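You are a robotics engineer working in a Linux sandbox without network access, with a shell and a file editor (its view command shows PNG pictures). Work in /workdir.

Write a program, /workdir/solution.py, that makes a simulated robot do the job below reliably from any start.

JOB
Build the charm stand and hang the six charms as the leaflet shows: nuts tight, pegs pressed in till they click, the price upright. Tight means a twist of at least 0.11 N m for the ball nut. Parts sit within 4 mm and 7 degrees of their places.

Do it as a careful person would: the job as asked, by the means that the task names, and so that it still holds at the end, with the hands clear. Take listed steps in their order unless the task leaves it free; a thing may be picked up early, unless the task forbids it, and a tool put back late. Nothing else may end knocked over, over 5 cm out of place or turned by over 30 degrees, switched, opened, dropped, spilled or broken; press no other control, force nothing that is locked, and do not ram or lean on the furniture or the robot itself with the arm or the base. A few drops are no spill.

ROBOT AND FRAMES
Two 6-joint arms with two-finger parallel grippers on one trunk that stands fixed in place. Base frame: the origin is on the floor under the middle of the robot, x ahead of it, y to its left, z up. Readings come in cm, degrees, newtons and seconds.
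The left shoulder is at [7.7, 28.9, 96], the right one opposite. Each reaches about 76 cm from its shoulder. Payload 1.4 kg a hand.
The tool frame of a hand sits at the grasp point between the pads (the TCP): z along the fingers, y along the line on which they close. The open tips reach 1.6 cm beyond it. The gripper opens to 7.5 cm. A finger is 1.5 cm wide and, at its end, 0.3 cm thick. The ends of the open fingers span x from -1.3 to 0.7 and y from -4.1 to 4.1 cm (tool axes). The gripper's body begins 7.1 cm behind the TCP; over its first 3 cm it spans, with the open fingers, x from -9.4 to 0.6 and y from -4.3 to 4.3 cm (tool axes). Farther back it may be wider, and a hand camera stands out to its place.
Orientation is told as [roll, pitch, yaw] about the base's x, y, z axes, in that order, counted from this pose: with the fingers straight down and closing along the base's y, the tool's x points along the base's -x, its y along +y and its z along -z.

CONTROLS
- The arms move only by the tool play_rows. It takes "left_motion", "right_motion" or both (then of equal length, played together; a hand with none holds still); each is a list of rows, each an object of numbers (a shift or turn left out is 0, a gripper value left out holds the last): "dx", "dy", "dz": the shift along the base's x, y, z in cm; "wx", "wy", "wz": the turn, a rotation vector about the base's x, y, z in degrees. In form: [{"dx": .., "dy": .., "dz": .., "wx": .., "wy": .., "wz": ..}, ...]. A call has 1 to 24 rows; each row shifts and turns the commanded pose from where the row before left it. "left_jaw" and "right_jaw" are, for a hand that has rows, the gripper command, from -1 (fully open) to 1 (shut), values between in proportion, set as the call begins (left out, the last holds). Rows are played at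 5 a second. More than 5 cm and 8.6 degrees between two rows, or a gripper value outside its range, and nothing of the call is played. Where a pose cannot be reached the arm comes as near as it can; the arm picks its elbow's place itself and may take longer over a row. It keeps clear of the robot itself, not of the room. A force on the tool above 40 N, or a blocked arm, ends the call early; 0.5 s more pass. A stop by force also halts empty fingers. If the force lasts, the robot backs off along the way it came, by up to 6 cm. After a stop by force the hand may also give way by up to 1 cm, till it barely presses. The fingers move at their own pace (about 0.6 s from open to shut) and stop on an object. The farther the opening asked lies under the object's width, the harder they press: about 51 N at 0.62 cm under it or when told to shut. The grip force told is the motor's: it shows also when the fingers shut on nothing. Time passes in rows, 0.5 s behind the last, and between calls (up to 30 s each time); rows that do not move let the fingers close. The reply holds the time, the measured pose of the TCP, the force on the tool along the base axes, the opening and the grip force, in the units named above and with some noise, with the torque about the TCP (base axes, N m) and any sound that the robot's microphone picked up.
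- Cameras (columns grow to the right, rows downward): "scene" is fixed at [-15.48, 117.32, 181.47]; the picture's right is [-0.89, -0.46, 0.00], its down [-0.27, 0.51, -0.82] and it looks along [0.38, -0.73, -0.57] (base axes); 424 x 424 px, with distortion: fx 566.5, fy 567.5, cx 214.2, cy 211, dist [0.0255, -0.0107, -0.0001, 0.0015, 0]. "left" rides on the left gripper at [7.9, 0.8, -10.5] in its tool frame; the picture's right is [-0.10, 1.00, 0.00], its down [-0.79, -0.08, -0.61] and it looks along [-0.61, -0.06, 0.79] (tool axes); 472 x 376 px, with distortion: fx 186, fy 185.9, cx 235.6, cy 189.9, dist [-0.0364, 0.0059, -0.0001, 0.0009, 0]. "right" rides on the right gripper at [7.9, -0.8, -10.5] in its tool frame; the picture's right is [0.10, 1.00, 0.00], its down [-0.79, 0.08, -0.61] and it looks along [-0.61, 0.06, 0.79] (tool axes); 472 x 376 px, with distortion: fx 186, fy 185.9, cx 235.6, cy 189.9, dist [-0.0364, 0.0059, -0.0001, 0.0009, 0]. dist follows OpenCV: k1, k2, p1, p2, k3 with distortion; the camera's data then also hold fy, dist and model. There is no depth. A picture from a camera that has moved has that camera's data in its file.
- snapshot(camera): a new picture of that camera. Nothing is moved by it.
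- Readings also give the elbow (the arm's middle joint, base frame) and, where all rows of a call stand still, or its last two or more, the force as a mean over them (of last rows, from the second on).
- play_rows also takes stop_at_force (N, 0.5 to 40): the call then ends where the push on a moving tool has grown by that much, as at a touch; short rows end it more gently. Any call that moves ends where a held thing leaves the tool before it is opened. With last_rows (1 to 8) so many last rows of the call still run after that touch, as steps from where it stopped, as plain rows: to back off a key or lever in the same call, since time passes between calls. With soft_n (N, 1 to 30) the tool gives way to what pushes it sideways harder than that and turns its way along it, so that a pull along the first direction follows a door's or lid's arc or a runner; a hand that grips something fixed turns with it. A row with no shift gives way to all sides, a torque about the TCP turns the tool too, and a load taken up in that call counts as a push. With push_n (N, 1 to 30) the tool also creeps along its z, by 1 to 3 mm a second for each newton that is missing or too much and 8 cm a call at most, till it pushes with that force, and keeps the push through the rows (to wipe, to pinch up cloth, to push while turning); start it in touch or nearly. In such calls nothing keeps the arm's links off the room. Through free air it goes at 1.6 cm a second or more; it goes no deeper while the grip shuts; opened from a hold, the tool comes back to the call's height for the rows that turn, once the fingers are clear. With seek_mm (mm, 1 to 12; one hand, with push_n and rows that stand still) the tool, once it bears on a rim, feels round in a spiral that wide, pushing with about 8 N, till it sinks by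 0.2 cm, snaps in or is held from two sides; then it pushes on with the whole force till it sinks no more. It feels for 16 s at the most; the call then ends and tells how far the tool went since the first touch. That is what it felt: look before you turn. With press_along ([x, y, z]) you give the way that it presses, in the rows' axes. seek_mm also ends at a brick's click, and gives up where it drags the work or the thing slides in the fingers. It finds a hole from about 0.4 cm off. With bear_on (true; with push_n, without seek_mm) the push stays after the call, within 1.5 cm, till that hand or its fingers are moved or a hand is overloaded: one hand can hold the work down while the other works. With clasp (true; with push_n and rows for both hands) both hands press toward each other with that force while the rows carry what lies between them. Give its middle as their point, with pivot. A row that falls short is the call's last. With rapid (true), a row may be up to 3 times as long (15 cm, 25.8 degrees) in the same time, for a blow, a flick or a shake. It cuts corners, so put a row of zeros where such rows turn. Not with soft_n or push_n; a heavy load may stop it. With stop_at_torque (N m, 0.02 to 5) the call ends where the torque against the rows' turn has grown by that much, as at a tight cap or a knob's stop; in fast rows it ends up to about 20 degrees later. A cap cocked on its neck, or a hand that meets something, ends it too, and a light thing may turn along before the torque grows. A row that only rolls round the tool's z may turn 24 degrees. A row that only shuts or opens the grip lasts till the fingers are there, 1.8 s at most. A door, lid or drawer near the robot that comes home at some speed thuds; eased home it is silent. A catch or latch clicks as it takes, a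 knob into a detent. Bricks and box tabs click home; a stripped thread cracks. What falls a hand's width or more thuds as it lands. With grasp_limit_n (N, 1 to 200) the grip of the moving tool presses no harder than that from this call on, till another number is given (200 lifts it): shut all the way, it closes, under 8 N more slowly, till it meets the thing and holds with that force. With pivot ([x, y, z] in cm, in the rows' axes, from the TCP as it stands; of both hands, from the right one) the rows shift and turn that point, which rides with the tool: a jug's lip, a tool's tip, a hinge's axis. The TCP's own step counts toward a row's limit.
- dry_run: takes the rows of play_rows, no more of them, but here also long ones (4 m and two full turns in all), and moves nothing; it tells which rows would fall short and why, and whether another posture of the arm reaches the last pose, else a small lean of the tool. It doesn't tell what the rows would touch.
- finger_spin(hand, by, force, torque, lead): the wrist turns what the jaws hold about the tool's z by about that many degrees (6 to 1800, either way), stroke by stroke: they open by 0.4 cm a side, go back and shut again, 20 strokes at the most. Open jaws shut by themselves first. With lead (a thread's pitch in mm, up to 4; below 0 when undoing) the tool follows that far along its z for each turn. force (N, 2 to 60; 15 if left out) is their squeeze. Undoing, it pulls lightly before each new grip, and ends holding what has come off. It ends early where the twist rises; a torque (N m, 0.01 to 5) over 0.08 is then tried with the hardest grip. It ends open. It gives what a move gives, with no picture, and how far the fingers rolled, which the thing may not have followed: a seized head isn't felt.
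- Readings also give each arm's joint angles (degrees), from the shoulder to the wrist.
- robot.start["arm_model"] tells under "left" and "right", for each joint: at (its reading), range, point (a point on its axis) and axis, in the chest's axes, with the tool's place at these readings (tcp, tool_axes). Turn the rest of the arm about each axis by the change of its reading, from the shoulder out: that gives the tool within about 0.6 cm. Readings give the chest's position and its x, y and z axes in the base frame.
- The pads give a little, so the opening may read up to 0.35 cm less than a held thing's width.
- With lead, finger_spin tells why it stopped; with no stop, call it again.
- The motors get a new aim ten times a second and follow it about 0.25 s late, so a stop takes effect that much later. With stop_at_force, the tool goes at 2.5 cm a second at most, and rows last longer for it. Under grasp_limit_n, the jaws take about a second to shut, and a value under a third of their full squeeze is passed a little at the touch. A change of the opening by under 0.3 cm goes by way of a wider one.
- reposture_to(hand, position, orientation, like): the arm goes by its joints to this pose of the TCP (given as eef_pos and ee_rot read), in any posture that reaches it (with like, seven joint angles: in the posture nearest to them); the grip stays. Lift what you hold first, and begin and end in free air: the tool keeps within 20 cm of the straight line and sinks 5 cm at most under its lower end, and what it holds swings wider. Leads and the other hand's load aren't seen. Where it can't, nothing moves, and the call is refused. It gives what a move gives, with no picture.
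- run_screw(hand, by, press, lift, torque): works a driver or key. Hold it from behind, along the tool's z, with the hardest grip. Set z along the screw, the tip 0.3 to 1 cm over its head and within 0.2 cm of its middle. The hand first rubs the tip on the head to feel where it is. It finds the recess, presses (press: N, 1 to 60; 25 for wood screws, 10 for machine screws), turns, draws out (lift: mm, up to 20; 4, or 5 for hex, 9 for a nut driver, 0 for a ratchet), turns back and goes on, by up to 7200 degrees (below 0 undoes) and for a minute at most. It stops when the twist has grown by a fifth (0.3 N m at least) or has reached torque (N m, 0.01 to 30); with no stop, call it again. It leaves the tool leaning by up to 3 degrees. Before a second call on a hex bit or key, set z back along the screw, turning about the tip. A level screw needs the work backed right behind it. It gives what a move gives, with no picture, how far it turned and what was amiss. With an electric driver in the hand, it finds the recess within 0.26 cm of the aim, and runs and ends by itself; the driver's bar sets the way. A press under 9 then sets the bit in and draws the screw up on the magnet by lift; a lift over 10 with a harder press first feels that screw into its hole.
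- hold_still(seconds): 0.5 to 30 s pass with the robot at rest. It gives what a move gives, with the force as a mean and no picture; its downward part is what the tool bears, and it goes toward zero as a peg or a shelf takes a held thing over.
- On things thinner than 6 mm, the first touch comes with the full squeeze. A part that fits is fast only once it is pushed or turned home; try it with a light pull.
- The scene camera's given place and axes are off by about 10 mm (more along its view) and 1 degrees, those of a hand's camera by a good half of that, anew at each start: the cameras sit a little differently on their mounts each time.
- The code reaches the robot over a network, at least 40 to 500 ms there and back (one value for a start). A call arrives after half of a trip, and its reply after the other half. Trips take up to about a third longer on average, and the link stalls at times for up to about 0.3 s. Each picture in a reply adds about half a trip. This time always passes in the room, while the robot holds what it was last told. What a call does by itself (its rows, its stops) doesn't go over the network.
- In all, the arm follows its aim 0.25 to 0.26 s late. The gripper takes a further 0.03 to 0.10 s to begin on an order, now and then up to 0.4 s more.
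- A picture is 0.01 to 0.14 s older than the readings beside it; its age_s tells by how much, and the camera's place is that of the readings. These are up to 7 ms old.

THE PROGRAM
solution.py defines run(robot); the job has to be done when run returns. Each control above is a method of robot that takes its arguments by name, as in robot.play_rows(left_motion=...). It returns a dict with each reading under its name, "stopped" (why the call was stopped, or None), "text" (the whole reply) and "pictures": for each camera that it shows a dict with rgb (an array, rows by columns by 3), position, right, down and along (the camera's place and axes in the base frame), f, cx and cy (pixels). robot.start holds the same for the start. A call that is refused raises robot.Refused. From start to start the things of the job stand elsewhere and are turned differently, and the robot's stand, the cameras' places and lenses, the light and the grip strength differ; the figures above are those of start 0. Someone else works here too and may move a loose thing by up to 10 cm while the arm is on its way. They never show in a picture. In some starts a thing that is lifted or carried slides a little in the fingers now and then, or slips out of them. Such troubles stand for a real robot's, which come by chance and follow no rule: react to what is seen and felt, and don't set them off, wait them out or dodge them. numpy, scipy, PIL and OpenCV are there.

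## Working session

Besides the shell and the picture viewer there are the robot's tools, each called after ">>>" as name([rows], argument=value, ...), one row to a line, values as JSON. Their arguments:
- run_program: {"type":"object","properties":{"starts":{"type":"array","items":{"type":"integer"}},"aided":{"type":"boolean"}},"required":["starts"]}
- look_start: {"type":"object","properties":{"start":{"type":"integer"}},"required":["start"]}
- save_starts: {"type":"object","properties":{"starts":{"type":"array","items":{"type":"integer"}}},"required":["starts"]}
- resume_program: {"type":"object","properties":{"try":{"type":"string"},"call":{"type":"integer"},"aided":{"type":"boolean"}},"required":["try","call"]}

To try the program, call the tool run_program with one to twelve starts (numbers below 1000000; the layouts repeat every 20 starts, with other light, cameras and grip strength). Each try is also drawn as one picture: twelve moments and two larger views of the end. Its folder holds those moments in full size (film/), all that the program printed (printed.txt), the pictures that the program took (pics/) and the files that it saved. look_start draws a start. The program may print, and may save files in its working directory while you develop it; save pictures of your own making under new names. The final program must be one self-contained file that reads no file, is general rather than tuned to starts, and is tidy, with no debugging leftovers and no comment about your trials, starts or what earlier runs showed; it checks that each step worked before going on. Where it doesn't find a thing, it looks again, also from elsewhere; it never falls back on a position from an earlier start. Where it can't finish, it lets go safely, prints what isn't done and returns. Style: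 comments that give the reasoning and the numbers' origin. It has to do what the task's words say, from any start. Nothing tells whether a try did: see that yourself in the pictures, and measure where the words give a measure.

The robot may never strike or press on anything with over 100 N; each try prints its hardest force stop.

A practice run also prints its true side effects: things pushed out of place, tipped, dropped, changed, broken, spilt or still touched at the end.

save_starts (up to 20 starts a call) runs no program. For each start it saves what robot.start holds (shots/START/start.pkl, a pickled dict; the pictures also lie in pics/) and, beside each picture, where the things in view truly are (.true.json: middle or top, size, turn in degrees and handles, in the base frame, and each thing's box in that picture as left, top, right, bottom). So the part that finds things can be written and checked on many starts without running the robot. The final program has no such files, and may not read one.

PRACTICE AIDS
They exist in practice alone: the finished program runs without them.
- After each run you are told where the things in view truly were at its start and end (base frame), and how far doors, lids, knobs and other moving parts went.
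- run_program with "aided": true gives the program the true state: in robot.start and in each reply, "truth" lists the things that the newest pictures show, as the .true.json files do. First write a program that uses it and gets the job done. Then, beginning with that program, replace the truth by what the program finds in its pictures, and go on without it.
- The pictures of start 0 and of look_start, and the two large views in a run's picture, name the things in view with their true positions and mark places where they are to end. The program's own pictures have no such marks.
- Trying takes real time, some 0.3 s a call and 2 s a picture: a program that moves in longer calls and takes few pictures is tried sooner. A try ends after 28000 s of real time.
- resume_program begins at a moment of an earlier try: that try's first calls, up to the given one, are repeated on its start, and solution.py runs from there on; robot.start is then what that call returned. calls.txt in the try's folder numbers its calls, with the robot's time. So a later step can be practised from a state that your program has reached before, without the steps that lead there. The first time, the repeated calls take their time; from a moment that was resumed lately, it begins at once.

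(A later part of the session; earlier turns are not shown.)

```bash
cd /workdir; cat src/45_finding.py src/50_arms.py
```

```text
# ---------------------------------------------------------------- finding things

LOOSE = ("plinth", "kit rack", "peg rack", "rail", "charm rack", "nut 0", "nut 1")
IN_RACK = np.array([0.03, 0.03, 0.02, 0.4, 0.4, 0.7])


def table_grid(step, x=(14, 80), y=(-72, 48)):
    return np.stack(np.meshgrid(np.arange(*x, step), np.arange(*y, step), [TABLE]), -1).reshape(-1, 3)


class Kit(Scene):
    """The scene, with ways to find the kit in it and to keep up with it."""

    def __init__(self, mounts):
        super().__init__(mounts)
        self.slot_colours = np.zeros((6, 6))

    def clearance(self, points, but=(), things=None):
        """About how far points are from the nearest known thing."""
        least = np.full(len(points), np.inf)
        for thing in things or self.things.values():
            if not any(thing.under(other) for other in but):
                local = apply(inv(thing.pose), points)
                for planes, *_ in thing.shape.solids:
                    least = np.minimum(least, (local @ planes[:, :3].T + planes[:, 3]).max(1))
        return least

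    def colour_at(self, pic, points, material):
        return pic.lookup(apply(inv(self.eyes[pic.hand].pose), points)[None], material)[0]

    def charm_colours(self, pic, rack):
        """How much of each charm's colour shows over each slot of the rack at that pose."""
        spots = np.array([[(x - 0.2, y + dy, z) for dy in (-0.8, -0.4, 0, 0.4, 0.8) for z in (2.2, 2.6, 3.0)]
                          for x, y in CHARM_SLOTS]).reshape(-1, 3)
        return np.array([self.colour_at(pic, apply(rack, spots), M[name]).reshape(6, -1).mean(1) for name in CHARMS])

    def sort_charms(self, pic):
        rack = self["charm rack"]
        self.slot_colours += self.charm_colours(pic, rack.pose)
        for name, slot in zip(CHARMS, linear_sum_assignment(-self.slot_colours)[1]):
            place = pose([*CHARM_SLOTS[slot], RING_HEIGHT[name]])
            if name not in self.things or gap(self[name].local, place)[0] > 2:
                self.put(name, rack, place, IN_RACK * [4, 3, 2, 3, 5, 3])

    def darkness(self, pic, thing, T):
        """How much darker the thing's openings are than the wood round them, were it at T."""
        S = thing.shape.sharp[thing.shape.sharp[:, 14] > 0]
        Q = apply(inv(self.eyes[pic.hand].pose) @ T, np.stack([S[:, :3] - 0.3 * S[:, 9:12], S[:, :3] + 0.5 * S[:, 9:12]]))
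        uv = pic.project(Q)
        light = sample(pic.tint, uv)[..., 2]
        return float((np.clip(light[1] - light[0], -0.4, 0.4) * pic.within(Q, uv).all(0) * S[:, 12]).sum())

    def discover(self, pic, name):
        """Looks all over the table for a thing that isn't known yet."""
        nut = name.startswith("nut")
        thing = Frame(name, self.shapes["nut" if nut else name])
        held = [Frame(part, self.shapes[part.split()[0]], thing, pose(p)) for part, p in RACKS.get(name, {}).items()]
        places = table_grid(0.6 if nut else 1.0)
        material = int(thing.shape.sharp[0, 13])
        coloured = np.max([self.colour_at(pic, places + [dx, 0, 1.5], material) for dx in (0, 3 * (name in RACKS))], 0)
        places = places[coloured > 0.25]
        places = places[self.clearance(places + Z) > 1.0]
        if not len(places):
            return False
        # The kit faces the robot, more or less; only the plinth is alike enough to lie either way round.
        T, rating = self.search(pic, [thing] + held, places, [0] if nut else np.arange(-75, 76, 6))
        log("   search", name, round(rating, 2), T is not None and T[:2, 3])  #D
        if rating < (0.6 if nut else 0.4):
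            return False
        if name == "kit rack":
            board = apply(T, [(7.5, y, z) for y in np.arange(-5, 6) for z in (3.2, 6.2)])
            if self.colour_at(pic, board, M["teal"]).mean() < 0.4:
                return False
        if name == "charm rack" and (self.charm_colours(pic, T).max(1) > 0.1).sum() < 3:
            return False
        thing = self.put(name, None, flat(*T[:2, 3], heading(T)), ON_TABLE * [3, 3, 0, 0, 0, 0 if nut else 2])
        for part in held:
            self.put(part.name, thing, part.local, IN_RACK * ([6, 1, 1, 0, 1, 1] if name == "peg rack" else 1))
        return True


# ---------------------------------------------------------------- moving the arms
# The joints are springs with friction. So all rows are worked out as joint angles: each
# joint is told to go past its aim by as much as it will trail, and a force is asked for by
# winding up each joint by its share.

STIFFNESS = np.array([80.0, 80, 80, 10, 10, 10])  # N m per radian, from the sag under known loads
JERK = np.array([0.07, 0.15, 0.22, 0.3, 0.25, 0.18])  # the scatter of where they stop, as they stick and slip
# A motor runs ahead of its joint by a share of its windup. The first joint, which carries no
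# weight, also stays behind within its gears' play. (Measured against the hand cameras' pictures.)
FLEX = np.array([0.03, 0.085, 0.03, 0.035, 0.14, 0.07])
PLAY = np.array([0.18, 0, 0, 0, 0, 0])
OPEN = 7.5


class Failed(Exception):
    """A step can't go on as it was planned."""


class NoWay(Failed):
    """A move wasn't begun."""


def trailing(hand, q):
    """How far the joints stay behind their command; friction grows with the weight that they carry."""
    elbow, wrist, cross = np.linalg.norm((chain(hand, q)[1][2:5] - arm_base(hand))[:, :2], axis=1) - 2
    return np.array([0.5, 0.38 + 0.012 * elbow + 0.021 * wrist, 1.0, 0.65 + 0.054 * abs(cross - wrist), 0.7, 0.65])


def windup(hand, q, force, at, torque=(0, 0, 0)):
    """The joint angles that make the tool press with a force (N) at a point, and twist (N m)."""
    _, points, axes = chain(hand, q)
    return np.degrees((np.cross(axes, at - points) @ force / 100 + axes @ torque) / STIFFNESS)


def surest_step(J, error):
    """The joints' step that undoes the error best, given that each joint that moves at all adds its scatter."""
    best = np.inf, None
    for moving in itertools.product((0, 1), repeat=6):
        A = J * moving
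        step = np.linalg.solve(A.T @ A + 1e-3 * np.eye(6), -A.T @ error)
        best = min(best, (norm(error + A @ step) ** 2 + norm(A * JERK) ** 2, step), key=lambda pair: pair[0])
    return best[1]


def tool_reading(reply, hand):
    R = Rotation.from_euler("xyz", reply[hand + "_ee_rot"], degrees=True).as_matrix()
    return pose(reply[hand + "_eef_pos"], R @ DOWN)


def camera_reading(picture):
    axes = np.column_stack([picture["right"], picture["down"], picture["along"]])
    return pose(picture["position"], Rotation.from_matrix(axes).as_matrix())


class Arms(Kit):
    """The robot, with the estimate kept up to date by every reply."""

    def __init__(self, robot):
        start = robot.start
        self.mounts = {hand: inv(tool_reading(start, hand)) @ camera_reading(start["pictures"][hand]) for hand in HANDS}
        super().__init__(self.mounts)
        self.robot = robot
        self.motors, self.q, self.width, self.command = {}, {}, {}, {}
        self.opening = dict.fromkeys(HANDS, OPEN)
        self.lag = {hand: np.zeros((2, 6)) for hand in HANDS}  # what trailing() misses, going down and going up
        self.sounds = ""
        self.pictures = {}
        self.take(start)
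        for hand in HANDS:
            self.resync(hand)

    def note(self, hand, T):
        self.motors[hand] = posture(hand, T)
        wound = self.command.setdefault(hand, self.motors[hand]) - self.motors[hand]
        gears = self.motors[hand] - FLEX * np.clip(wound, -2.5, 2.5)
        self.q[hand] = np.clip(self.q.get(hand, gears), gears - PLAY, gears + PLAY)
        self.read(hand, self.q[hand], self.width[hand])

    def take(self, reply):
        for hand in HANDS:
            self.width[hand] = reply[hand + "_gripper_width"]
            self.note(hand, tool_reading(reply, hand))
        self.sounds += "".join(line for line in reply["text"].splitlines() if line.startswith("heard"))

    def resync(self, hand):
        """Rows are steps from a command that isn't told, so this sets it to where the arm is."""
        self.command[hand] = self.motors[hand]
        T = chain(hand, self.motors[hand])[0]
        angles = Rotation.from_matrix(T[:3, :3] @ DOWN).as_euler("xyz", degrees=True)
        try:
            self.take(self.robot.reposture_to(hand=hand, position=T[:3, 3].tolist(), orientation=angles.tolist()))
        except self.robot.Refused:
            pass

    def play(self, commands, still=2, openings=None, insist=False, **options):
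        """Plays a list of commanded postures for each hand, one to a row, and then rows that stand still.

        Returns whether stop_at_torque ended it."""
        rows = {hand: [] for hand in commands}
        for hand, path in commands.items():
            for q in path:
                A, B = chain(hand, self.command[hand])[0], chain(hand, q)[0]
                step = np.concatenate([B[:3, 3] - A[:3, 3], rotvec(B[:3, :3] @ A[:3, :3].T)])
                parts = int(max(norm(step[:3]) / 4.9, norm(step[3:]) / 8.5)) + 1  # the most that a row may take
                rows[hand] += [dict(zip(("dx", "dy", "dz", "wx", "wy", "wz"), (step / parts).tolist()))] * parts
                self.command[hand] = q
        count = max(map(len, rows.values())) + still
        for hand in rows:
            rows[hand] += [{"dx": 0.0}] * (count - len(rows[hand]))
        for hand, opening in (openings or {}).items():
            self.opening[hand] = opening
            options[hand + "_jaw"] = float(np.clip(1 - 2 * opening / OPEN, -1, 1))
        for first in range(0, count, 24):
            reply = self.robot.play_rows(**{hand + "_motion": rows[hand][first:first + 24] for hand in rows}, **options)
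            self.take(reply)
            stopped = reply["stopped"] or ""
            short = max(map(float, re.findall(r"short by ([0-9.]+) cm", reply["text"])), default=None)
            if stopped or short is not None:
                for hand in rows:
                    self.resync(hand)
                if "torque grew" in stopped:
                    return True
                # Friction at full stretch, or a push that was asked for, also counts as a block.
                harmless = not stopped or "blocked" in stopped
                if not (harmless and (insist or count < 5) or not stopped and short < 1 and first + 24 >= count):
                    raise Failed(stopped or "the arm falls short")
        return False

    def jaws(self, hand, opening, **options):
        self.play({hand: []}, 2, {hand: min(opening, OPEN)}, **options)

    def ease(self, *hands):
        """Takes the windup out of the joints, so that nothing jumps when the fingers let go."""
        self.play({hand: [self.q[hand] + self.lag[hand].mean(0)] for hand in hands}, 0)

    def push(self, forces, postures=None, rows=4, still=2):
        """Presses with each hand's (force, point), from the postures or else from where the arms stand."""
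        commands = {}
        for hand, (force, at) in forces.items():
            q = (postures or self.q)[hand]
            extra = windup(hand, q + self.joints[hand].offset, force, at)
            extra += np.clip(extra, -1, 1) * trailing(hand, q) + self.lag[hand].mean(0)
            commands[hand] = [self.command[hand] + (q + extra - self.command[hand]) * (i + 1) / rows for i in range(rows)]
        self.play(commands, still, insist=True)

    def aim_at(self, hand, T):
        """The readings at which the tool is truly at T, or at each of many poses."""
        return posture(hand, T @ inv(self.tools[hand].local)) - self.joints[hand].offset

    def bearing(self, hand, q):
        """The windup that carries the hand's load."""
        total = np.zeros(6)
        for thing in self.things.values():
            if thing.under(self.tools[hand]):
                middle = apply(chain(hand, q)[0] @ inv(self.tools[hand].pose) @ thing.pose, thing.shape.solids[0][1])
                total += windup(hand, q, WEIGHT.get(kind_of(thing.name), 0) * Z, middle)
        return total

    def lead(self, hand, way, pace):
        """Commands that take the arm through the postures of way, at up to pace cm a row."""
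        way = np.array([self.q[hand], *way])
        lengths = []
        for a, b in zip(way, way[1:]):
            moves = np.array([jacobian(hand, q) @ (b - a) for q in (a, (a + b) / 2, b)])
            lengths.append(max(np.linalg.norm(moves[:, :3], axis=1).max(), np.linalg.norm(moves[:, 3:], axis=1).max() / 1.6))
        along = np.concatenate([[0], np.cumsum(lengths)])
        # The rows grow and shrink by 1 cm at a time, or the soft wrist would swing.
        for n in itertools.count(1):
            strides = np.minimum(np.minimum(np.arange(n), np.arange(n)[::-1]) + min(pace, 1.4) / 2, pace)
            if strides.sum() >= along[-1] - 0.3:
                break
        stops = np.cumsum(strides) * along[-1] / strides.sum()
        path = np.column_stack([np.interp(stops, along, column) for column in way.T])
        commands, turn, side = [], way[0].copy(), np.zeros(6)
        for q in path:
            moving = np.abs(q - turn) > 0.12
            side[moving], turn[moving] = np.sign(q - turn)[moving], q[moving]
            lag = np.select([side < 0, side > 0], self.lag[hand], self.lag[hand].mean(0))
            commands.append(q + side * trailing(hand, q) + lag + self.bearing(hand, q))
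        return commands, side

    def learn(self, hand, aim, side, rate):
        """Takes note of what the joints missed their aim by. Near full stretch that says nothing."""
        if self.q[hand][2] > JOINT_MIN[2] + 15:
            miss = np.clip(aim - self.q[hand], -0.6, 0.6) * np.array([side < 0, side > 0])
            self.lag[hand] = np.clip(self.lag[hand] + rate * miss, -0.45, 0.45)

    def glide(self, ways, pace=3.8, free=True, still=2, **options):
        """Moves each hand along its list of postures. In free air, what it then misses by is learnt."""
        before = dict(self.q)
        leads = {hand: self.lead(hand, way, pace) for hand, way in ways.items()}
        self.play({hand: commands for hand, (commands, _) in leads.items()}, still, **options)
        for hand, (_, side) in leads.items():
            trace(self, hand, ways[hand][-1], len(leads[hand][0]))  #D
            if free and still:
                self.learn(hand, ways[hand][-1], side * (np.abs(self.q[hand] - before[hand]) > 1), 0.12)

    def inch(self, hand, step, brace=0.0):
        """Turns some joints by a little. The others rest midway in their friction, or that share of it to one side."""
        q, side = self.q[hand], np.sign(step)
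        lag = np.select([side < 0, side > 0], self.lag[hand], self.lag[hand].mean(0))
        edge = q + lag + self.bearing(hand, q) + np.where(side, side, brace) * trailing(hand, q)
        self.play({hand: [edge + side * np.maximum(side * (self.command[hand] - edge), 0) + step]}, 1)
        trace(self, hand, q + step, 0)  #D
        if not np.any(brace):
            self.learn(hand, q + step, side, 0.3)

    def straight(self, hand, poses):
        """Postures along the straight lines through the poses."""
        way, A = [], self.tools[hand].pose
        for B in poses:
            distance, angle = gap(A, B)
            n = max(1, math.ceil(distance / 2), math.ceil(angle / 6))
            way += [self.aim_at(hand, between(A, B, (i + 1) / n)) for i in range(n)]
            A = B
        if leeway(np.array(way)).min() < min(leeway(self.q[hand]), 0) - 1:
            raise NoWay("out of reach")
        return way

    def move(self, hand, *poses, pace=1.2, **options):
        self.glide({hand: self.straight(hand, poses)}, pace, **options)

    def picture(self, hand):
        data = self.robot.snapshot(camera=hand)["pictures"][hand]
        # The camera's place is a newer and finer reading than the last reply's.
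        self.note(hand, camera_reading(data) @ inv(self.mounts[hand]))
        pic = self.pictures[hand] = Picture(data, hand)
        self.balance(pic)
        return pic
```

```bash
cd /workdir; cat src/55_routes.py src/60_grips.py
```

```text
# ---------------------------------------------------------------- keeping clear


PARKED = {"left": ((28, 35, 104), -25, 28), "right": ((28, -35, 104), 25, 28)}  # TCP, heading and lean
WALL = -51.0  # the nearest that the wall may be


class Obstacles:
    """Bodies, as (shape, pose) pairs, that stand still while others move among them."""

    def __init__(self, bodies):
        self.points = np.vstack([apply(T, shape.skin) for shape, T in bodies])
        planes = [solid[0] @ inv(T) for shape, T in bodies for solid in shape.solids]
        self.firsts = np.cumsum([0] + [len(p) for p in planes[:-1]])
        self.planes = np.vstack(planes)

    def room(self, bodies, enough=1.0):
        """The least distance to other bodies, up to enough."""
        corners = np.vstack([apply(T, shape.corners) for shape, T in bodies])
        outside = self.planes[:, :3] @ corners.T + self.planes[:, 3:]
        least = min(enough, np.maximum.reduceat(outside, self.firsts).min())
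        if least <= 0:
            return least
        points = self.points[((self.points > corners.min(0) - least) & (self.points < corners.max(0) + least)).all(1)]
        for shape, T in bodies if len(points) else ():
            local = apply(inv(T), points)
            for planes, middle, radius, _ in shape.solids:
                near = local[np.einsum("ij,ij->i", local - middle, local - middle) < (radius + least) ** 2]
                if len(near):
                    least = min(least, (planes[:, :3] @ near.T + planes[:, 3:]).max(0).min())
        return least


def bare_box(lo, hi):
    """A solid so large that only its faces matter."""
    return Shape().solid(cuboid(lo, hi), spacing=500)


class Routes(Arms):
    """Moves that keep clear of the things, of the room and of the other arm."""

    def __init__(self, robot):
        super().__init__(robot)
        self.forearm = Shape().solid(cuboid((-3, -3.2, -3.5), (FORE, 3.2, 5)), spacing=2.5)
        self.wrist = Shape().solid(cuboid((-3.3, -3.3, -10), (9, 3.3, 3.3)), spacing=2.0)
        self.busy = set()  # the empty hands that have to stay where they are
        self.exits = {}    # for a hand that is close in among things, the shift that gets it out
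        self.fixed = []
        self.furnish(np.eye(4), WALL)

    def furnish(self, room, wall):
        """Enters the table, and the wall at its right end, in the room's frame."""
        self.fixed[:2] = [(bare_box((20, -150, 0), (150, 150, TABLE)), room), (bare_box((-50, -150, 0), (150, wall, 200)), room)]

    def gripper(self, hand, T, width):
        fingers = [(finger.shape, T @ pose(s * width / 2 * Y)) for s, finger in zip((1, -1), self.fingers[hand])]
        return [(self.tools[hand].shape, T)] + fingers

    def arm(self, hand, q, width):
        """The bodies from the forearm to the fingers at the readings q."""
        T, points, axes = chain(hand, q + self.joints[hand].offset)
        along, up = unit(points[3] - points[2]), unit(points[3] - points[4])
        return [(self.forearm, pose(points[2], np.column_stack([along, axes[2], np.cross(along, axes[2])]))),
                (self.wrist, pose(points[3], np.column_stack([np.cross(axes[2], up), axes[2], up]))),
                *self.gripper(hand, T @ self.tools[hand].local, width)]

    def load(self, hand):
        return [thing for thing in self.things.values() if thing.under(self.tools[hand])]

    def obstacles(self, hands, but=()):
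        """Everything but these hands, what they carry and the things but."""
        moving = [self.tools[hand] for hand in hands] + list(but)
        bodies = [(thing.shape, thing.pose) for thing in self.things.values() if not any(map(thing.under, moving))]
        for hand in set(HANDS) - set(hands):
            bodies += self.arm(hand, self.q[hand], self.width[hand])
        return Obstacles(self.fixed + bodies)

    def route(self, hand, goal, width, scatter=0):
        """The shortest free way to a posture, over places above and behind its two ends and scattered round them."""
        obstacles = self.obstacles([hand])
        other = Obstacles(self.arm(OTHER[hand], self.q[OTHER[hand]], self.width[OTHER[hand]]))
        load = [(thing.shape, inv(self.tools[hand].pose) @ thing.pose) for thing in self.load(hand)]

        def room(q, enough):
            """The room to the things and to the other arm."""
            bodies = self.arm(hand, q, width)
            carried = [(shape, bodies[2][1] @ T) for shape, T in load]
            return np.array([obstacles.room(bodies + carried, enough), other.room(bodies, enough + 1.5)])

        def length(a, b):
            """About how far the fastest part of the hand goes."""
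            move = jacobian(hand, (a + b) / 2) @ (b - a)
            return norm(move[:3]) + 0.25 * norm(move[3:]) + 0.1 * norm(b - a) + 1e-3

        def free(a, b):
            # The arm strays by up to a cm on the way, and the robot holds back a row that comes
            # near its other arm. Next to the ends, less room than that calls for has to do.
            total, done = length(a, b), 0.0
            first, last = room(a, 2.0), room(b, 2.0)
            while done < total:
                needed = np.minimum(first + 0.07 * done, last + 0.07 * (total - done)) - 0.3
                spare = (room(a + (b - a) * done / total, 6.0) - np.clip(needed, np.minimum(first, last) / 2 - 0.05, [1.7, 3.2])).min()
                if spare < 0:
                    return False
                done += max(spare, 1.0)
            return True

        nodes = [self.q[hand], goal]
        if free(*nodes):
            return [goal]
        for q in nodes[:2] + [(nodes[0] + goal) / 2]:
            T = self.arm(hand, q, width)[2][1]
            home = unit((arm_base(hand) - T[:3, 3]) * [1, 1, 0])
            for shift in [back + up * Z for back in (0 * Z, -4 * T[:3, 2], -10 * T[:3, 2], 9 * home, 18 * home) for up in (0, 4, 9, 17)][1:]:
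                nodes.append(self.aim_at(hand, shifted(T, shift)))
            nodes += [q + step for step in self.random.normal(size=(scatter, 6)) * [8, 8, 12, 15, 12, 20] - [0, 8, 0, 0, 0, 0]]
        nodes += list(self.random.uniform([-10, -20, 70, 0, 60, -90], [40, 30, 120, 70, 120, 90], (12, 6)))
        least = np.min([[1.0, 2.0], room(nodes[0], 2.0), room(goal, 2.0)], 0)
        nodes = nodes[:2] + [q for q in nodes[2:] if leeway(q) > 0 and (room(q, 2.0) > least).all()]
        costs = np.zeros((len(nodes), len(nodes)))
        for i, j in itertools.combinations(range(len(nodes)), 2):
            costs[i, j] = costs[j, i] = length(nodes[i], nodes[j]) + 3
        checked = set()
        for _ in range(400):
            towards = dijkstra(costs, indices=1, return_predecessors=True)[1]
            if towards[0] < 0:
                break
            way = [0]
            while way[-1] != 1:
                way.append(towards[way[-1]])
            for i, j in zip(way, way[1:]):
                if (i, j) not in checked and not free(nodes[i], nodes[j]):
                    costs[i, j] = costs[j, i] = 0
                    break
                checked.add((i, j))
            else:
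                return [nodes[i] for i in way[1:]]
        if not scatter:
            return self.route(hand, goal, width, 25)
        raise NoWay("no free way")

    def park(self, hand):
        if gap(self.tools[hand].pose, tool(*PARKED[hand]))[0] > 4:
            self.glide({hand: self.route(hand, self.aim_at(hand, tool(*PARKED[hand])), self.width[hand])})

    def travel(self, hand, T, opening=None):
        """Takes a hand to T through free air; an empty hand that is in the way makes room."""
        goal, other, width = self.aim_at(hand, T), OTHER[hand], max(self.width[hand], opening or 0)
        if leeway(goal) < 0:
            raise NoWay("out of reach")
        if not self.load(other) and other not in self.busy:
            idle = Obstacles(self.arm(other, self.q[other], OPEN))
            if any(idle.room(self.arm(hand, goal + share * (self.q[hand] - goal), OPEN), 5) < 5 for share in np.arange(0, 0.9, 0.2)):
                self.park(other)
        way = self.route(hand, goal, width)
        self.exits.pop(hand, None)
        self.glide({hand: way}, openings={hand: opening} if opening else None)
        if gap(self.tools[hand].pose, T)[0] > 1.5:
            self.resync(hand)
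            self.glide({hand: [goal]}, 1.2)
# ---------------------------------------------------------------- choosing grips
# The stand is near the end of the arms' reach, so a grip that lifts a part often can't fit
# it. All grips are tried at both ends, and where none does for both, the part changes hands.

Grip = namedtuple("Grip", "pose width cost")               # the tool's pose in the part's frame
Hold = namedtuple("Hold", "cost hand grip turn approach")  # a grip on the part, turned in itself
GAP = 2.0    # the fingers come and go this much wider than the part
ASKEW_GAP = 3.5
APPROACH = 4.0
LIFT = 3.5 * Z  # frees every part from its rack


def grips_at(point, axis, width, cost=0.0, depths=(0.0,)):
    """All grips that close along an axis, with the point that far beyond the middle of the pads."""
    for y, z, depth in itertools.product((axis, -axis), circle(axis, 36)[0], depths):
        R = np.column_stack([np.cross(y, z), y, z])
        yield Grip(pose(point - R @ [-0.35 + 0.45 * depth, 0, depth], R), width, cost + 0.5 * depth)


def spins(axis, count):
    return np.array([pose(R=rot(axis * 360 * i / count)) for i in range(count)])


# Where each kind of part may be held: point, closing axis, width, cost and depths. From the front the
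# header is held by its upper rear and lower front edge, so that the lower finger slopes up over the pegs.
GRIP_PLACES = {
    "post": [((0, 0, z), Y, 1.8, cost, (0.0, 0.8)) for z, cost in ((4, 0), (5.5, 0), (7.5, 0.2), (11.7, 0.6))],
    "rail": [((0, y, 1.6), X, 1.8, abs(y) / 8, (0.6,)) for y in (0, 3.5, -3.5)]
    + [((0, y, 1.2), Z, RAIL_HEIGHT, abs(y) / 4) for y in (0, 2, -2)],
    "nut": [((0, 0, 1.3), Y, 2.6, 0, (1.1,))],
    "price": [((0, 0, 3.6), Y, 6.0, 0.5, (0.3,)), ((0, 0, 3.8), X, 0.5, 0, (0.6,))]
    + [((0, y, 3.4), X, 0.5, 0.5, (0.6,)) for y in (2, -2)],
    "header": [((0, y, 3.3), X, 1.0, abs(y) / 5, (0.4,)) for y in (0, 4.6, -4.6)]
    + [((0, y, HEADER_HEIGHT / 2), rot(20 * Y) @ Z, 4.57, abs(y) / 5, (0.7,)) for y in (0, 1.5, -1.5)],
    "peg": [((-4.3, 0, 0), Y, 1.4, 0, (0.95,))],
    "charm": [((0, 0, 0), Y, 2 * RING, 0, (0.6,)), ((0, 0, -3.5), X, 0.8, 1, (0.6,))],
}
# The turns that leave a part looking the same.
SYMMETRY = {"post": spins(Z, 4), "rail": spins(Z, 1), "nut": spins(Z, 24), "price": spins(Z, 1),
            "header": spins(Z, 1), "peg": spins(X, 24), "charm": spins(Z, 2)}


def strain(spare):
    """The cost of a posture that is that near to the end of a joint's range."""
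    return np.maximum(1 - spare / 25, 0) ** 2 * 3


def cheapest(starts, ends):
    """The best pair of holds with the same hand and grip, or None."""
    pairs = [(a, b) for a in starts for b in ends if a.hand == b.hand and a.grip is b.grip]
    return min(pairs, key=lambda pair: pair[0].cost + pair[1].cost, default=None)


class Grips(Routes):
    """Finds the grips that reach, and the chain of them from where a part is to where it goes."""

    def __init__(self, robot):
        super().__init__(robot)
        self.known_grips = {}
        self.spots = np.zeros((0, 3))  # places on the table that are known to be free

    def grips(self, name):
        """The grips in which nothing but the pads touches the part."""
        shape = self[name].shape
        if shape not in self.known_grips:
            part = Obstacles([(shape, np.eye(4))])
            self.known_grips[shape] = [
                grip for place in GRIP_PLACES[kind_of(name)] for grip in grips_at(*place)
                if part.room(self.gripper("left", grip.pose, grip.width + 0.5)) > 0.12
                and part.room(self.gripper("left", grip.pose, 0)[:1]) > 0.7]
        return self.known_grips[shape]

    def holds(self, name, place, out, grips=None, hands=HANDS, dislike=None, slack=GAP, turns=None):
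        """The ways to hold a part at a place and all along the shift out, the cheapest first.

        There has to be room for the fingers to open by slack."""
        grips = grips or self.grips(name)
        turns = SYMMETRY[kind_of(name)] if turns is None else turns
        others = self.obstacles(HANDS, [self[name]])
        part = Obstacles([(self[name].shape, place)])
        poses = (place @ turns)[None] @ np.array([grip.pose for grip in grips])[:, None]
        corners = np.vstack([apply(T, shape.corners) for shape, T in self.gripper("left", np.eye(4), 3)])
        above = (poses[..., 2, :3] @ corners.T).min(-1) + poses[..., 2, 3] > TABLE
        found = []
        for hand in hands:
            spare = np.minimum(leeway(self.aim_at(hand, poses)), leeway(self.aim_at(hand, pose(out) @ poses)))
            costs = strain(spare) + (dislike(hand, poses) if dislike else 0)
            costs[(spare < 5) | ~above] = np.inf
            for grip, row, cost in zip(grips, poses, costs):
                for i in np.argsort(cost)[:min(np.isfinite(cost).sum(), 10)]:
                    room, approach = self.way_in(hand, row[i], grip.width, slack, out, others, part)
                    if room > 0.2:
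                        found.append(Hold(cost[i] + grip.cost + 4 * (1 - room) ** 2, hand, grip, turns[i], approach))
                        break
        return sorted(found, key=lambda hold: hold.cost)

    def starts(self, name):
        """The holds in which a part can be picked up.

        If the header is too far off for any, a hand that comes askew may do: the rack turns as the fingers shut."""
        place = self[name].pose
        found = self.holds(name, place, LIFT)
        for angle in (7, 12, 17, 22) if name == "header" and self[name].parent else ():
            for y in (4.6, -4.6) if not found else ():
                turns = np.array([turned(np.eye(4), s * angle * Z, y * Y) for s in (1, -1)])
                grips = [grip for grip in self.grips(name) if grip.width == 1 and abs(grip.pose[1, 3] - y) < 1]
                found += self.holds(name, place, LIFT, grips, slack=ASKEW_GAP, turns=turns)
        return found

    def way_in(self, hand, T, width, slack, out, others, part):
        """The room that the open hand has at T, and the best shift by which to come and go."""
        opening = min(width + slack, OPEN)
        room = others.room(self.arm(hand, self.aim_at(hand, T), opening))
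        if room > 0.2:
            room = min(room, others.room(self.gripper(hand, shifted(T, out), width)))
        if room > 0.2:
            for approach in (-T[:3, 2], unit(unit(out) - T[:3, 2]), unit(out)):
                approach = APPROACH * unit(approach - (approach @ T[:3, 1]) * T[:3, 1])
                steps = [self.gripper(hand, shifted(T, share * approach), opening) for share in (0.4, 1)]
                if norm(approach) > 1 and leeway(self.aim_at(hand, shifted(T, approach))) > 3 and all(
                        others.room(step) > room - 0.1 and part.room(step) > 0.2 * slack for step in steps):
                    return room, approach
        return 0, None

    def meeting(self, name, giver, given, taken):
        """Where in the air the other hand can take the part over with the grip taken, or None."""
        taker = OTHER[giver]

        def there_and_back(hand, grip):
            return [self.gripper(hand, grip.pose @ pose(-back * Z), min(grip.width + GAP, OPEN)) for back in (0, 1.5, APPROACH)]

        for hand, still, other in ((giver, given, taken), (taker, taken, given)):
            holding = Obstacles(self.gripper(hand, still.pose, still.width))
            part = Obstacles([(self[name].shape, np.eye(4))])
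            if any(holding.room(step) < 0.6 or part.room(step) < 0.4 for step in there_and_back(OTHER[hand], other)):
                return None
        places = np.tile(np.eye(4), (2500, 1, 1))
        places[:, :3, :3] = Rotation.random(len(places), random_state=self.random).as_matrix()
        places[:, :3, 3] = self.random.uniform([34, -12, 86], [52, 12, 108], (len(places), 3))
        places = places @ pose(-given.pose[:3, 3])
        postures = [self.aim_at(hand, places @ grip.pose @ pose(-back * Z))
                    for back in (0, APPROACH) for hand, grip in ((giver, given), (taker, taken))]
        spare = np.min([leeway(q) for q in postures], 0)
        others = self.obstacles(HANDS, [self[name]])
        for i in np.argsort(-spare)[:min((spare > 8).sum(), 12)]:
            arms = self.arm(giver, postures[0][i], given.width), self.arm(taker, postures[1][i], OPEN)
            if others.room([*arms[0], *arms[1], (self[name].shape, places[i])], 3) > 2.5 and all(
                    Obstacles(a[:2]).room(b, 3) > 2.5 for a, b in (arms, arms[::-1])):
                return places[i]
        return None

    def passes(self, name, starts, ends, most=3000):
        """The cheapest start, and a grip and place at which the other hand takes over for one of the ends."""
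        pairs = sorted(((a, b) for a in starts for b in ends if a.hand != b.hand), key=lambda p: p[0].cost + p[1].cost)
        turns = SYMMETRY[kind_of(name)]
        for start, end in pairs[:most]:
            for turn in turns[::math.ceil(len(turns) / 4)]:
                taken = end.grip._replace(pose=turn @ end.grip.pose)
                place = self.meeting(name, start.hand, start.grip, taken)
                if place is not None:
                    return start, taken, place
        return None

    def relay(self, name, starts, ends):
        """A start, and a hold and a place at which it can be set down and taken up again for one of the ends."""
        best = np.inf, None
        for spot in self.spots[self.clearance(self.spots + Z, [self[name]]) > 4]:
            place = pose(spot)
            pairs = [cheapest(holds, self.holds(name, place, LIFT, list({id(h.grip): h.grip for h in holds}.values())))
                     for holds in (starts, ends)]
            if all(pairs):
                cost = sum(hold.cost for pair in pairs for hold in pair)
                best = min(best, (cost, (*pairs[0], place)), key=lambda pair: pair[0])
        return best[1]

    def chain_of(self, name, starts, ends):
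        """The hold to begin with, and the first change of grip after it with its place, if one is needed."""
        direct = cheapest(starts, ends)
        if direct:
            return direct[0], None, None
        # A nut is too small for four fingers.
        found = (self.relay if kind_of(name) == "nut" else self.passes)(name, starts, ends)
        if found:
            return found
        # There and back again, by way of any grip from which an end can be taken.
        for i in self.random.permutation(len(self.grips(name)))[:120]:
            for hand in {OTHER[end.hand] for end in ends[:6]}:
                middle = [Hold(0, hand, self.grips(name)[i], None, None)]
                found = self.passes(name, starts, middle, 4)
                if found and self.passes(name, middle, ends, 4):
                    return found
        raise Failed("no way to hold it")
```

```bash
cd /workdir; cat src/65_looking.py src/70_handling.py
```

```text
# ---------------------------------------------------------------- looking round

# Where the hands look from, as TCP, heading and lean: first from over the table's near
# edge, then to the sides and down behind the racks.
VIEWS = [("left", (30, 22, 104), -10, 25), ("right", (30, -22, 104), 5, 25),
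         ("right", (32, -33, 104), -25, 18), ("left", (37, 30, 102), 5, 14),
         ("right", (36, -14, 100), 5, 16), ("left", (52, 24, 103), -5, 30), ("left", (36, 8, 102), -35, 16),
         ("right", (48, -28, 102), 0, 25), ("left", (60, 30, 100), -15, 35)]


class Looking(Grips):
    """Finds the kit and keeps up with it."""

    def __init__(self, robot):
        super().__init__(robot)
        self.seated = set()

    def accord(self, thing):
        """How well the last picture bore out a thing and what it carries; 1 if it showed too little.

        Long edges still agree when a thing has slid along them, so the worse direction counts."""
        family = self.family(thing)
        tally = sum(part.tally for part in family)
        return min((hits / seen for seen, hits in tally.T if seen >= 6 * len(family) ** 0.5), default=1.0)

    def hits(self, things):
        return sum(thing.tally[1].sum() for thing in things)

    def strayed(self, pic, thing):
        """The new pose of a loose thing that the picture shows elsewhere, or None."""
        family, (x, y) = self.family(thing), thing.pose[:2, 3]
        nut = kind_of(thing.name) == "nut"
        places = table_grid(0.6 if nut else 1.0, (x - 12, x + 12), (y - 12, y + 12))
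        places = places[self.clearance(places + Z, [thing]) > 1.0]
        headings = [0] if nut else heading(thing.pose) + np.arange(-18, 19, 6)
        T, rating = self.search(pic, [thing] + [part for part in family if part is not thing], places, headings)
        log("   strayed?", thing.name, self.accord(thing), rating, T is not None and gap(T, thing.pose))  #D
        if rating > (0.65 if nut else 0.45) and gap(T, thing.pose)[0] > 0.7:
            return flat(*T[:2, 3], heading(T))
        return None

    def follow(self, pic, wary=False):
        """Corrects the estimate by a picture. Where that fits badly, bolder explanations are tried."""
        things, before = list(self.things.values()), self.state()

        def better(change, about):
            nonlocal before
            after, hits = self.state(), self.hits(about)
            self.restore(before)
            change()
            changed = self.state()
            self.fit(pic, things)
            if self.hits(about) > 1.1 * hits + 6:
                before = changed
                return True
            self.restore(after)
            return False

        self.fit(pic, things)
        for thing in [t for t in things if t.parent is None and self.accord(t) < (0.7 if wary else 0.4)]:
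            T = self.strayed(pic, thing)
            if T is not None and better(lambda: self.put(thing.name, None, T, ON_TABLE), self.family(thing)):
                log("   MOVED", thing.name, T[:2, 3], self.accord(thing))  #D
                pass  #D
        if self.hits(things) < 0.5 * sum(thing.seen for thing in things):
            if better(lambda: self.doubt(self.tools[pic.hand], 4 * SLACK), things):
                log("   REFIT", pic.hand, self.tools[pic.hand].local[:3, 3], rotvec(self.tools[pic.hand].local))  #D
                pass  #D

    def look(self, hand, wanted=(), wary=False):
        """Takes a picture, searches it for the wanted things and corrects the estimate by it."""
        pic = self.picture(hand)
        if hand not in self.seated and self.width[hand] > 7 and self.seat(pic):
            self.seated.add(hand)
        loose = [self[name] for name in LOOSE if name in self.things]
        if loose and self.uncertainty(loose[0], self.eyes[hand])[3:].max() > 2:
            self.aim(pic, list(self.things.values()))
        for name in wanted:
            self.discover(pic, name)
        # Pictures from nearly the same place share their errors, so some doubt has to come back.
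        for thing in self.things.values():
            self.cov[thing.rows, thing.rows] += self.surprise(thing) * 0.03 ** 2
        dump(self, pic)  #D
        self.follow(pic, wary)
        show(self, pic)  #D
        return pic

    def glance(self, *hands):
        """Looks with these hands, or both; each thing's tally is then that of all the pictures."""
        tallies = []
        for hand in hands or HANDS:
            self.look(hand)
            tallies.append([thing.tally for thing in self.things.values()])
        for thing, tally in zip(self.things.values(), np.sum(tallies, 0)):
            thing.tally = tally

    def doubt_after(self, hand, T, thing, other, points):
        """How unsure the thing's points would be against other after a look with the tool at T."""
        joints, pic = self.joints[hand], self.pictures[hand]
        things = [t for t in self.things.values() if t.under(self.root(thing)) or t.under(self.root(other))]
        joints.read(self.aim_at(hand, T))
        marks = self.marks(pic, things)
        cov = self.cov.copy()
        cov[self.tools[hand].rows, self.tools[hand].rows] += np.diag(SLACK ** 2)
        if len(marks):
            _, _, depth, _, J = self.linearise(pic, things, marks)
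            owner = marks[:, 12].astype(int)
            weight = 1 / ((0.3 ** 2 + (0.02 * pic.f[0] / depth) ** 2) * (1 + np.bincount(owner)[owner] / 30))
            cov = np.linalg.solve(np.eye(len(cov)) + cov @ (J.T * weight) @ J, cov)
        joints.read(self.q[hand])
        J = np.vstack([(carry(pose(-np.asarray(point))) @ self.relative(other, thing))[:3] for point in points])
        return math.sqrt(np.trace(J @ cov @ J.T) / len(points))

    def watch(self, hand, thing, other, points):
        """Takes a hand to where its camera tells most about the thing's points against other."""
        spots = apply(thing.pose, points)
        poses = []
        for yaw, lean, distance, aside, below in self.random.uniform([-80, 0, 14, -0.7, 0.1], [80, 75, 45, 0.7, 0.7], (1500, 5)):
            # The gripper fills the other half of the picture.
            eye = tool((0, 0, 0), yaw, lean) @ self.mounts[hand]
            eye[:3, 3] = spots.mean(0) - distance * eye[:3, :3] @ unit([aside, -below, 1])
            poses.append(eye @ inv(self.mounts[hand]))
        poses = np.array(poses)
        postures = self.aim_at(hand, poses)
        obstacles = self.obstacles([hand])
        free = (T for T, q in zip(poses, postures) if leeway(q) > 6 and obstacles.room(self.arm(hand, q, OPEN), 4) > 3.5)
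        ranked = sorted(itertools.islice(free, 40), key=lambda T: self.doubt_after(hand, T, thing, other, points))
        for T in ranked[:3]:
            try:
                return self.travel(hand, T, OPEN)
            except NoWay:
                pass

    def survey(self):
        """Looks from one place after another until each loose thing has been found and seen again."""
        proof = dict.fromkeys(LOOSE, 0)
        self.glide({hand: [self.aim_at(hand, tool(*view))] for hand, *view in VIEWS[:2]})
        for i, (hand, *view) in enumerate(VIEWS * 2):
            if i > 1:
                self.travel(hand, tool(*view))
            pic = self.look(hand, [name for name in LOOSE if name not in self.things])
            for name in [name for name in LOOSE if name in self.things and self[name].seen > 8]:
                proof[name] += 1 if self[name].agreement > 0.5 else -1 if self[name].agreement < 0.25 else 0
                if proof[name] < 1 and self[name].agreement < 0.25:
                    self.forget(name)
                    proof[name] = 0
            if "charm rack" in self.things:
                self.sort_charms(pic)
            if i > 2 and min(proof.values()) > 1:
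                break
        log("survey", i, proof)  #D
        missing = [name for name in LOOSE if name not in self.things]
        if missing:
            raise Failed("not found: " + ", ".join(missing))
        self.take_stock()

    def take_stock(self):
        """Enters what isn't kit: the room, which the kit is roughly square to, and the leaflet behind the plinth."""
        room = flat(0, 0, 45 * round(np.median([heading(self[name].pose) for name in LOOSE[1:5]]) / 45), 0)
        rack = self["charm rack"]
        self.furnish(room, min(WALL, apply(inv(room) @ rack.pose, rack.shape.corners)[:, 1].min() - 4))
        plinth = self["plinth"].pose
        if plinth[:3, 0] @ plinth[:3, 3] < 0:
            plinth = plinth @ pose(R=rot(180 * Z))
        # The leaflet leans back from 6 cm or more behind the plinth's middle.
        self.fixed.append((bare_box((0, -17, 0), (3, 17, 25)), plinth @ pose(6.5 * X, rot(15 * Y))))
        self.spots = apply(self["rail"].pose, np.outer(np.arange(-14, 15, 4), Y))
# ---------------------------------------------------------------- taking and passing parts

# The posts are a loose fit. Each is apt to lean sideways, lean back and rise by about this much.
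WOBBLE = np.array([[0, 0, 0, 1.2, 0, 0], [0, 0, 0, 0, 2.0, 0], [0, 0, 0.15, 0, 0, 0]])
SEATED = np.array([0.03, 0.03, 0.05, 0.4, 0.4, 0.7])  # how exactly a part lies in its seat
AT_REST = {"post": np.array([0.035, 0.035, 0.03, 0.12, 0.12, 2.5]), "rail": np.array([0.05, 0.05, 0.03, 0.08, 0.4, 0.2])}


class Handling(Looking):
    """Picks parts up and passes them from hand to hand."""

    def __init__(self, robot):
        super().__init__(robot)
        self.homes = {}  # the parts that are on the stand, and the poses that they should have there
        self.held = {}   # each hand's width round its part

    def holder(self, name):
        return next((hand for hand in HANDS if self[name].parent is self.tools[hand]), None)

    def jostle(self, thing, by):
        """Allows for a thing's having been pushed by about that much, with all that it stands on."""
        root = self.root(thing)
        if root.name in LOOSE:
            self.doubt(root, ON_TABLE * by)
        if thing.name in self.homes and thing.name != "price":
            self.sway(self.frame() if "rail" in self.homes else [thing], min(by / 0.45, 0.9))

    def frame(self):
        return [self[name] for name in self.homes if kind_of(name) in AT_REST]

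    def sway(self, parts, share):
        """Renews that share of the doubt about how the posts stand. Each takes its end of the rail along."""
        for part in parts:
            self.fade(part, self.homes[part.name], math.sqrt(1 - share ** 2))
            self.doubt(part, AT_REST[kind_of(part.name)] * share)
        for post in [part for part in parts if part.name != "rail"]:
            for wobble in WOBBLE * share:
                mode = np.zeros(len(self.cov))
                mode[post.rows] = wobble
                if "rail" in self.homes:
                    top = (carry(pose(-POST * Z)) @ wobble)[:3]
                    turn = np.degrees(np.cross(np.sign(post.local[1, 3]) * Y, top)) / (2 * POST_Y)
                    mode[self["rail"].rows] = [*top / 2, *turn + wobble[4] / 2 * Y]
                self.cov += np.outer(mode, mode)

    def rest(self):
        """Left alone, the posts stand upright on their shoulders."""
        for part in self.frame():
            self.put(part.name, part.parent, self.homes[part.name], AT_REST[kind_of(part.name)])

    def settle(self, hand, T, within, tries=3, point=(0, 0, 0)):
        """Goes to T, and again while the tool's point comes to rest too far off."""
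        for _ in range(tries):
            self.move(hand, T)
            if norm(apply(self.tools[hand].pose, point) - apply(T, point)) < within:
                return

    def clasp(self, name, hand, grip):
        """Shuts the fingers on a part, which then rides on this hand."""
        self.jaws(hand, 0, grasp_limit_n=200)
        log("  clasp", name, hand, self.width[hand], "of", grip.width)  #D
        self.jostle(self[name], 0.2)
        if not grip.width - 0.5 < self.width[hand] < grip.width + 0.5 or self.width[hand] < 0.12:
            raise Failed("the fingers missed it")
        self.held[hand] = self.width[hand]
        # The pads have squared the part and brought it to their middle.
        G = inv(self[name].pose) @ self.tools[hand].pose
        axis = grip.pose[:3, 1]
        G = turned(G, np.degrees(np.cross(G[:3, 1], axis)), G[:3, 3])
        G = shifted(G, axis * (axis @ (grip.pose[:3, 3] - G[:3, 3])))
        self.put(name, self.tools[hand], inv(G), np.zeros(6))
        self.loosen(name, 1)

    def loosen(self, name, by):
        """Allows for a held part's having slid or swivelled between the pads."""
        thing = self[name]
        A = carry(inv(thing.local)) * IN_FINGERS * by
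        self.cov[thing.rows, thing.rows] += A @ A.T

    def reach_in(self, name, hand, grip, approach, slack=GAP):
        """Brings the open hand round a part, by way of a look from the shift approach."""
        def target():
            return self[name].pose @ grip.pose

        def check():
            before = target()
            self.look(hand)
            log("  CHECK", name, self[name].seen, self[name].agreement)  #D
            if gap(before, target())[0] > 1.5:
                raise Failed("it has been moved")

        self.travel(hand, shifted(target(), approach), grip.width + slack)
        check()
        self.exits[hand] = approach
        self.move(hand, shifted(target(), 0.5 * approach))
        check()
        self.settle(hand, target(), 0.3)
        log("  at grip", (inv(target()) @ self.tools[hand].pose)[:3, 3], rotvec(inv(target()) @ self.tools[hand].pose))  #D

    def pick(self, name, hold):
        hand, grip = hold.hand, hold.grip._replace(pose=hold.turn @ hold.grip.pose)
        rack, local = self[name].parent, self[name].local
        askew = not np.isclose(SYMMETRY[kind_of(name)], hold.turn).all((1, 2)).any()
        self.reach_in(name, hand, grip, hold.approach, ASKEW_GAP if askew else GAP)
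        self.clasp(name, hand, hold.grip if askew else grip)
        if askew:
            T = self[name].pose @ inv(local)
            self.put(rack.name, None, flat(*T[:2, 3], heading(T)), ON_TABLE)
        self.exits[hand] = LIFT
        self.move(hand, shifted(self.tools[hand].pose, LIFT))
        self.look(hand)
        log("  PICKED", name, self[name].seen, self[name].agreement)  #D

    def grab(self, name, hold, force):
        """Takes hold of a post that stays in the stand."""
        self.reach_in(name, hold.hand, hold.grip._replace(pose=hold.turn @ hold.grip.pose), hold.approach)
        self.jaws(hold.hand, 0, grasp_limit_n=force)
        self.jostle(self[name], 0.3)
        if abs(self.width[hold.hand] - hold.grip.width) > 0.5:
            raise Failed("the fingers missed the post")

    def leave(self, hand, approach, slack=GAP):
        """Opens the fingers and draws them away from the stand."""
        self.ease(hand)
        self.jaws(hand, self.width[hand] + slack, grasp_limit_n=200)
        self.exits[hand] = approach
        self.move(hand, shifted(self.tools[hand].pose, approach))
        del self.exits[hand]
        self.busy.discard(hand)
        self.jostle(self["plinth"], 0.3)
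        self.rest()

    def hand_over(self, name, grip, place):
        giver = self.holder(name)
        taker = OTHER[giver]
        self.travel(giver, place @ inv(self[name].local))
        self.reach_in(name, taker, grip, -APPROACH * (place @ grip.pose)[:3, 2])
        self.clasp(name, taker, grip)
        self.jaws(giver, self.width[giver] + GAP)
        self.move(giver, self.tools[giver].pose @ pose(-APPROACH * Z))
        self.look(taker)
        self.park(giver)

    def set_down(self, name, hold, place):
        hand = hold.hand

        def above(height):
            return shifted(place @ hold.turn, height * Z) @ inv(self[name].local)

        self.travel(hand, above(2.0))
        self.look(hand)
        self.settle(hand, above(0.5), 0.2)
        self.move(hand, above(-0.2), pace=0.4, free=False)
        self.ease(hand)
        self.jaws(hand, self.width[hand] + GAP)
        self.put(name, None, flat(*self[name].pose[:2, 3], 0), [0.3, 0.3, 0, 0, 0, 0])
        self.move(hand, shifted(self.tools[hand].pose, hold.approach))
        self.look(hand)
        self.park(hand)
```

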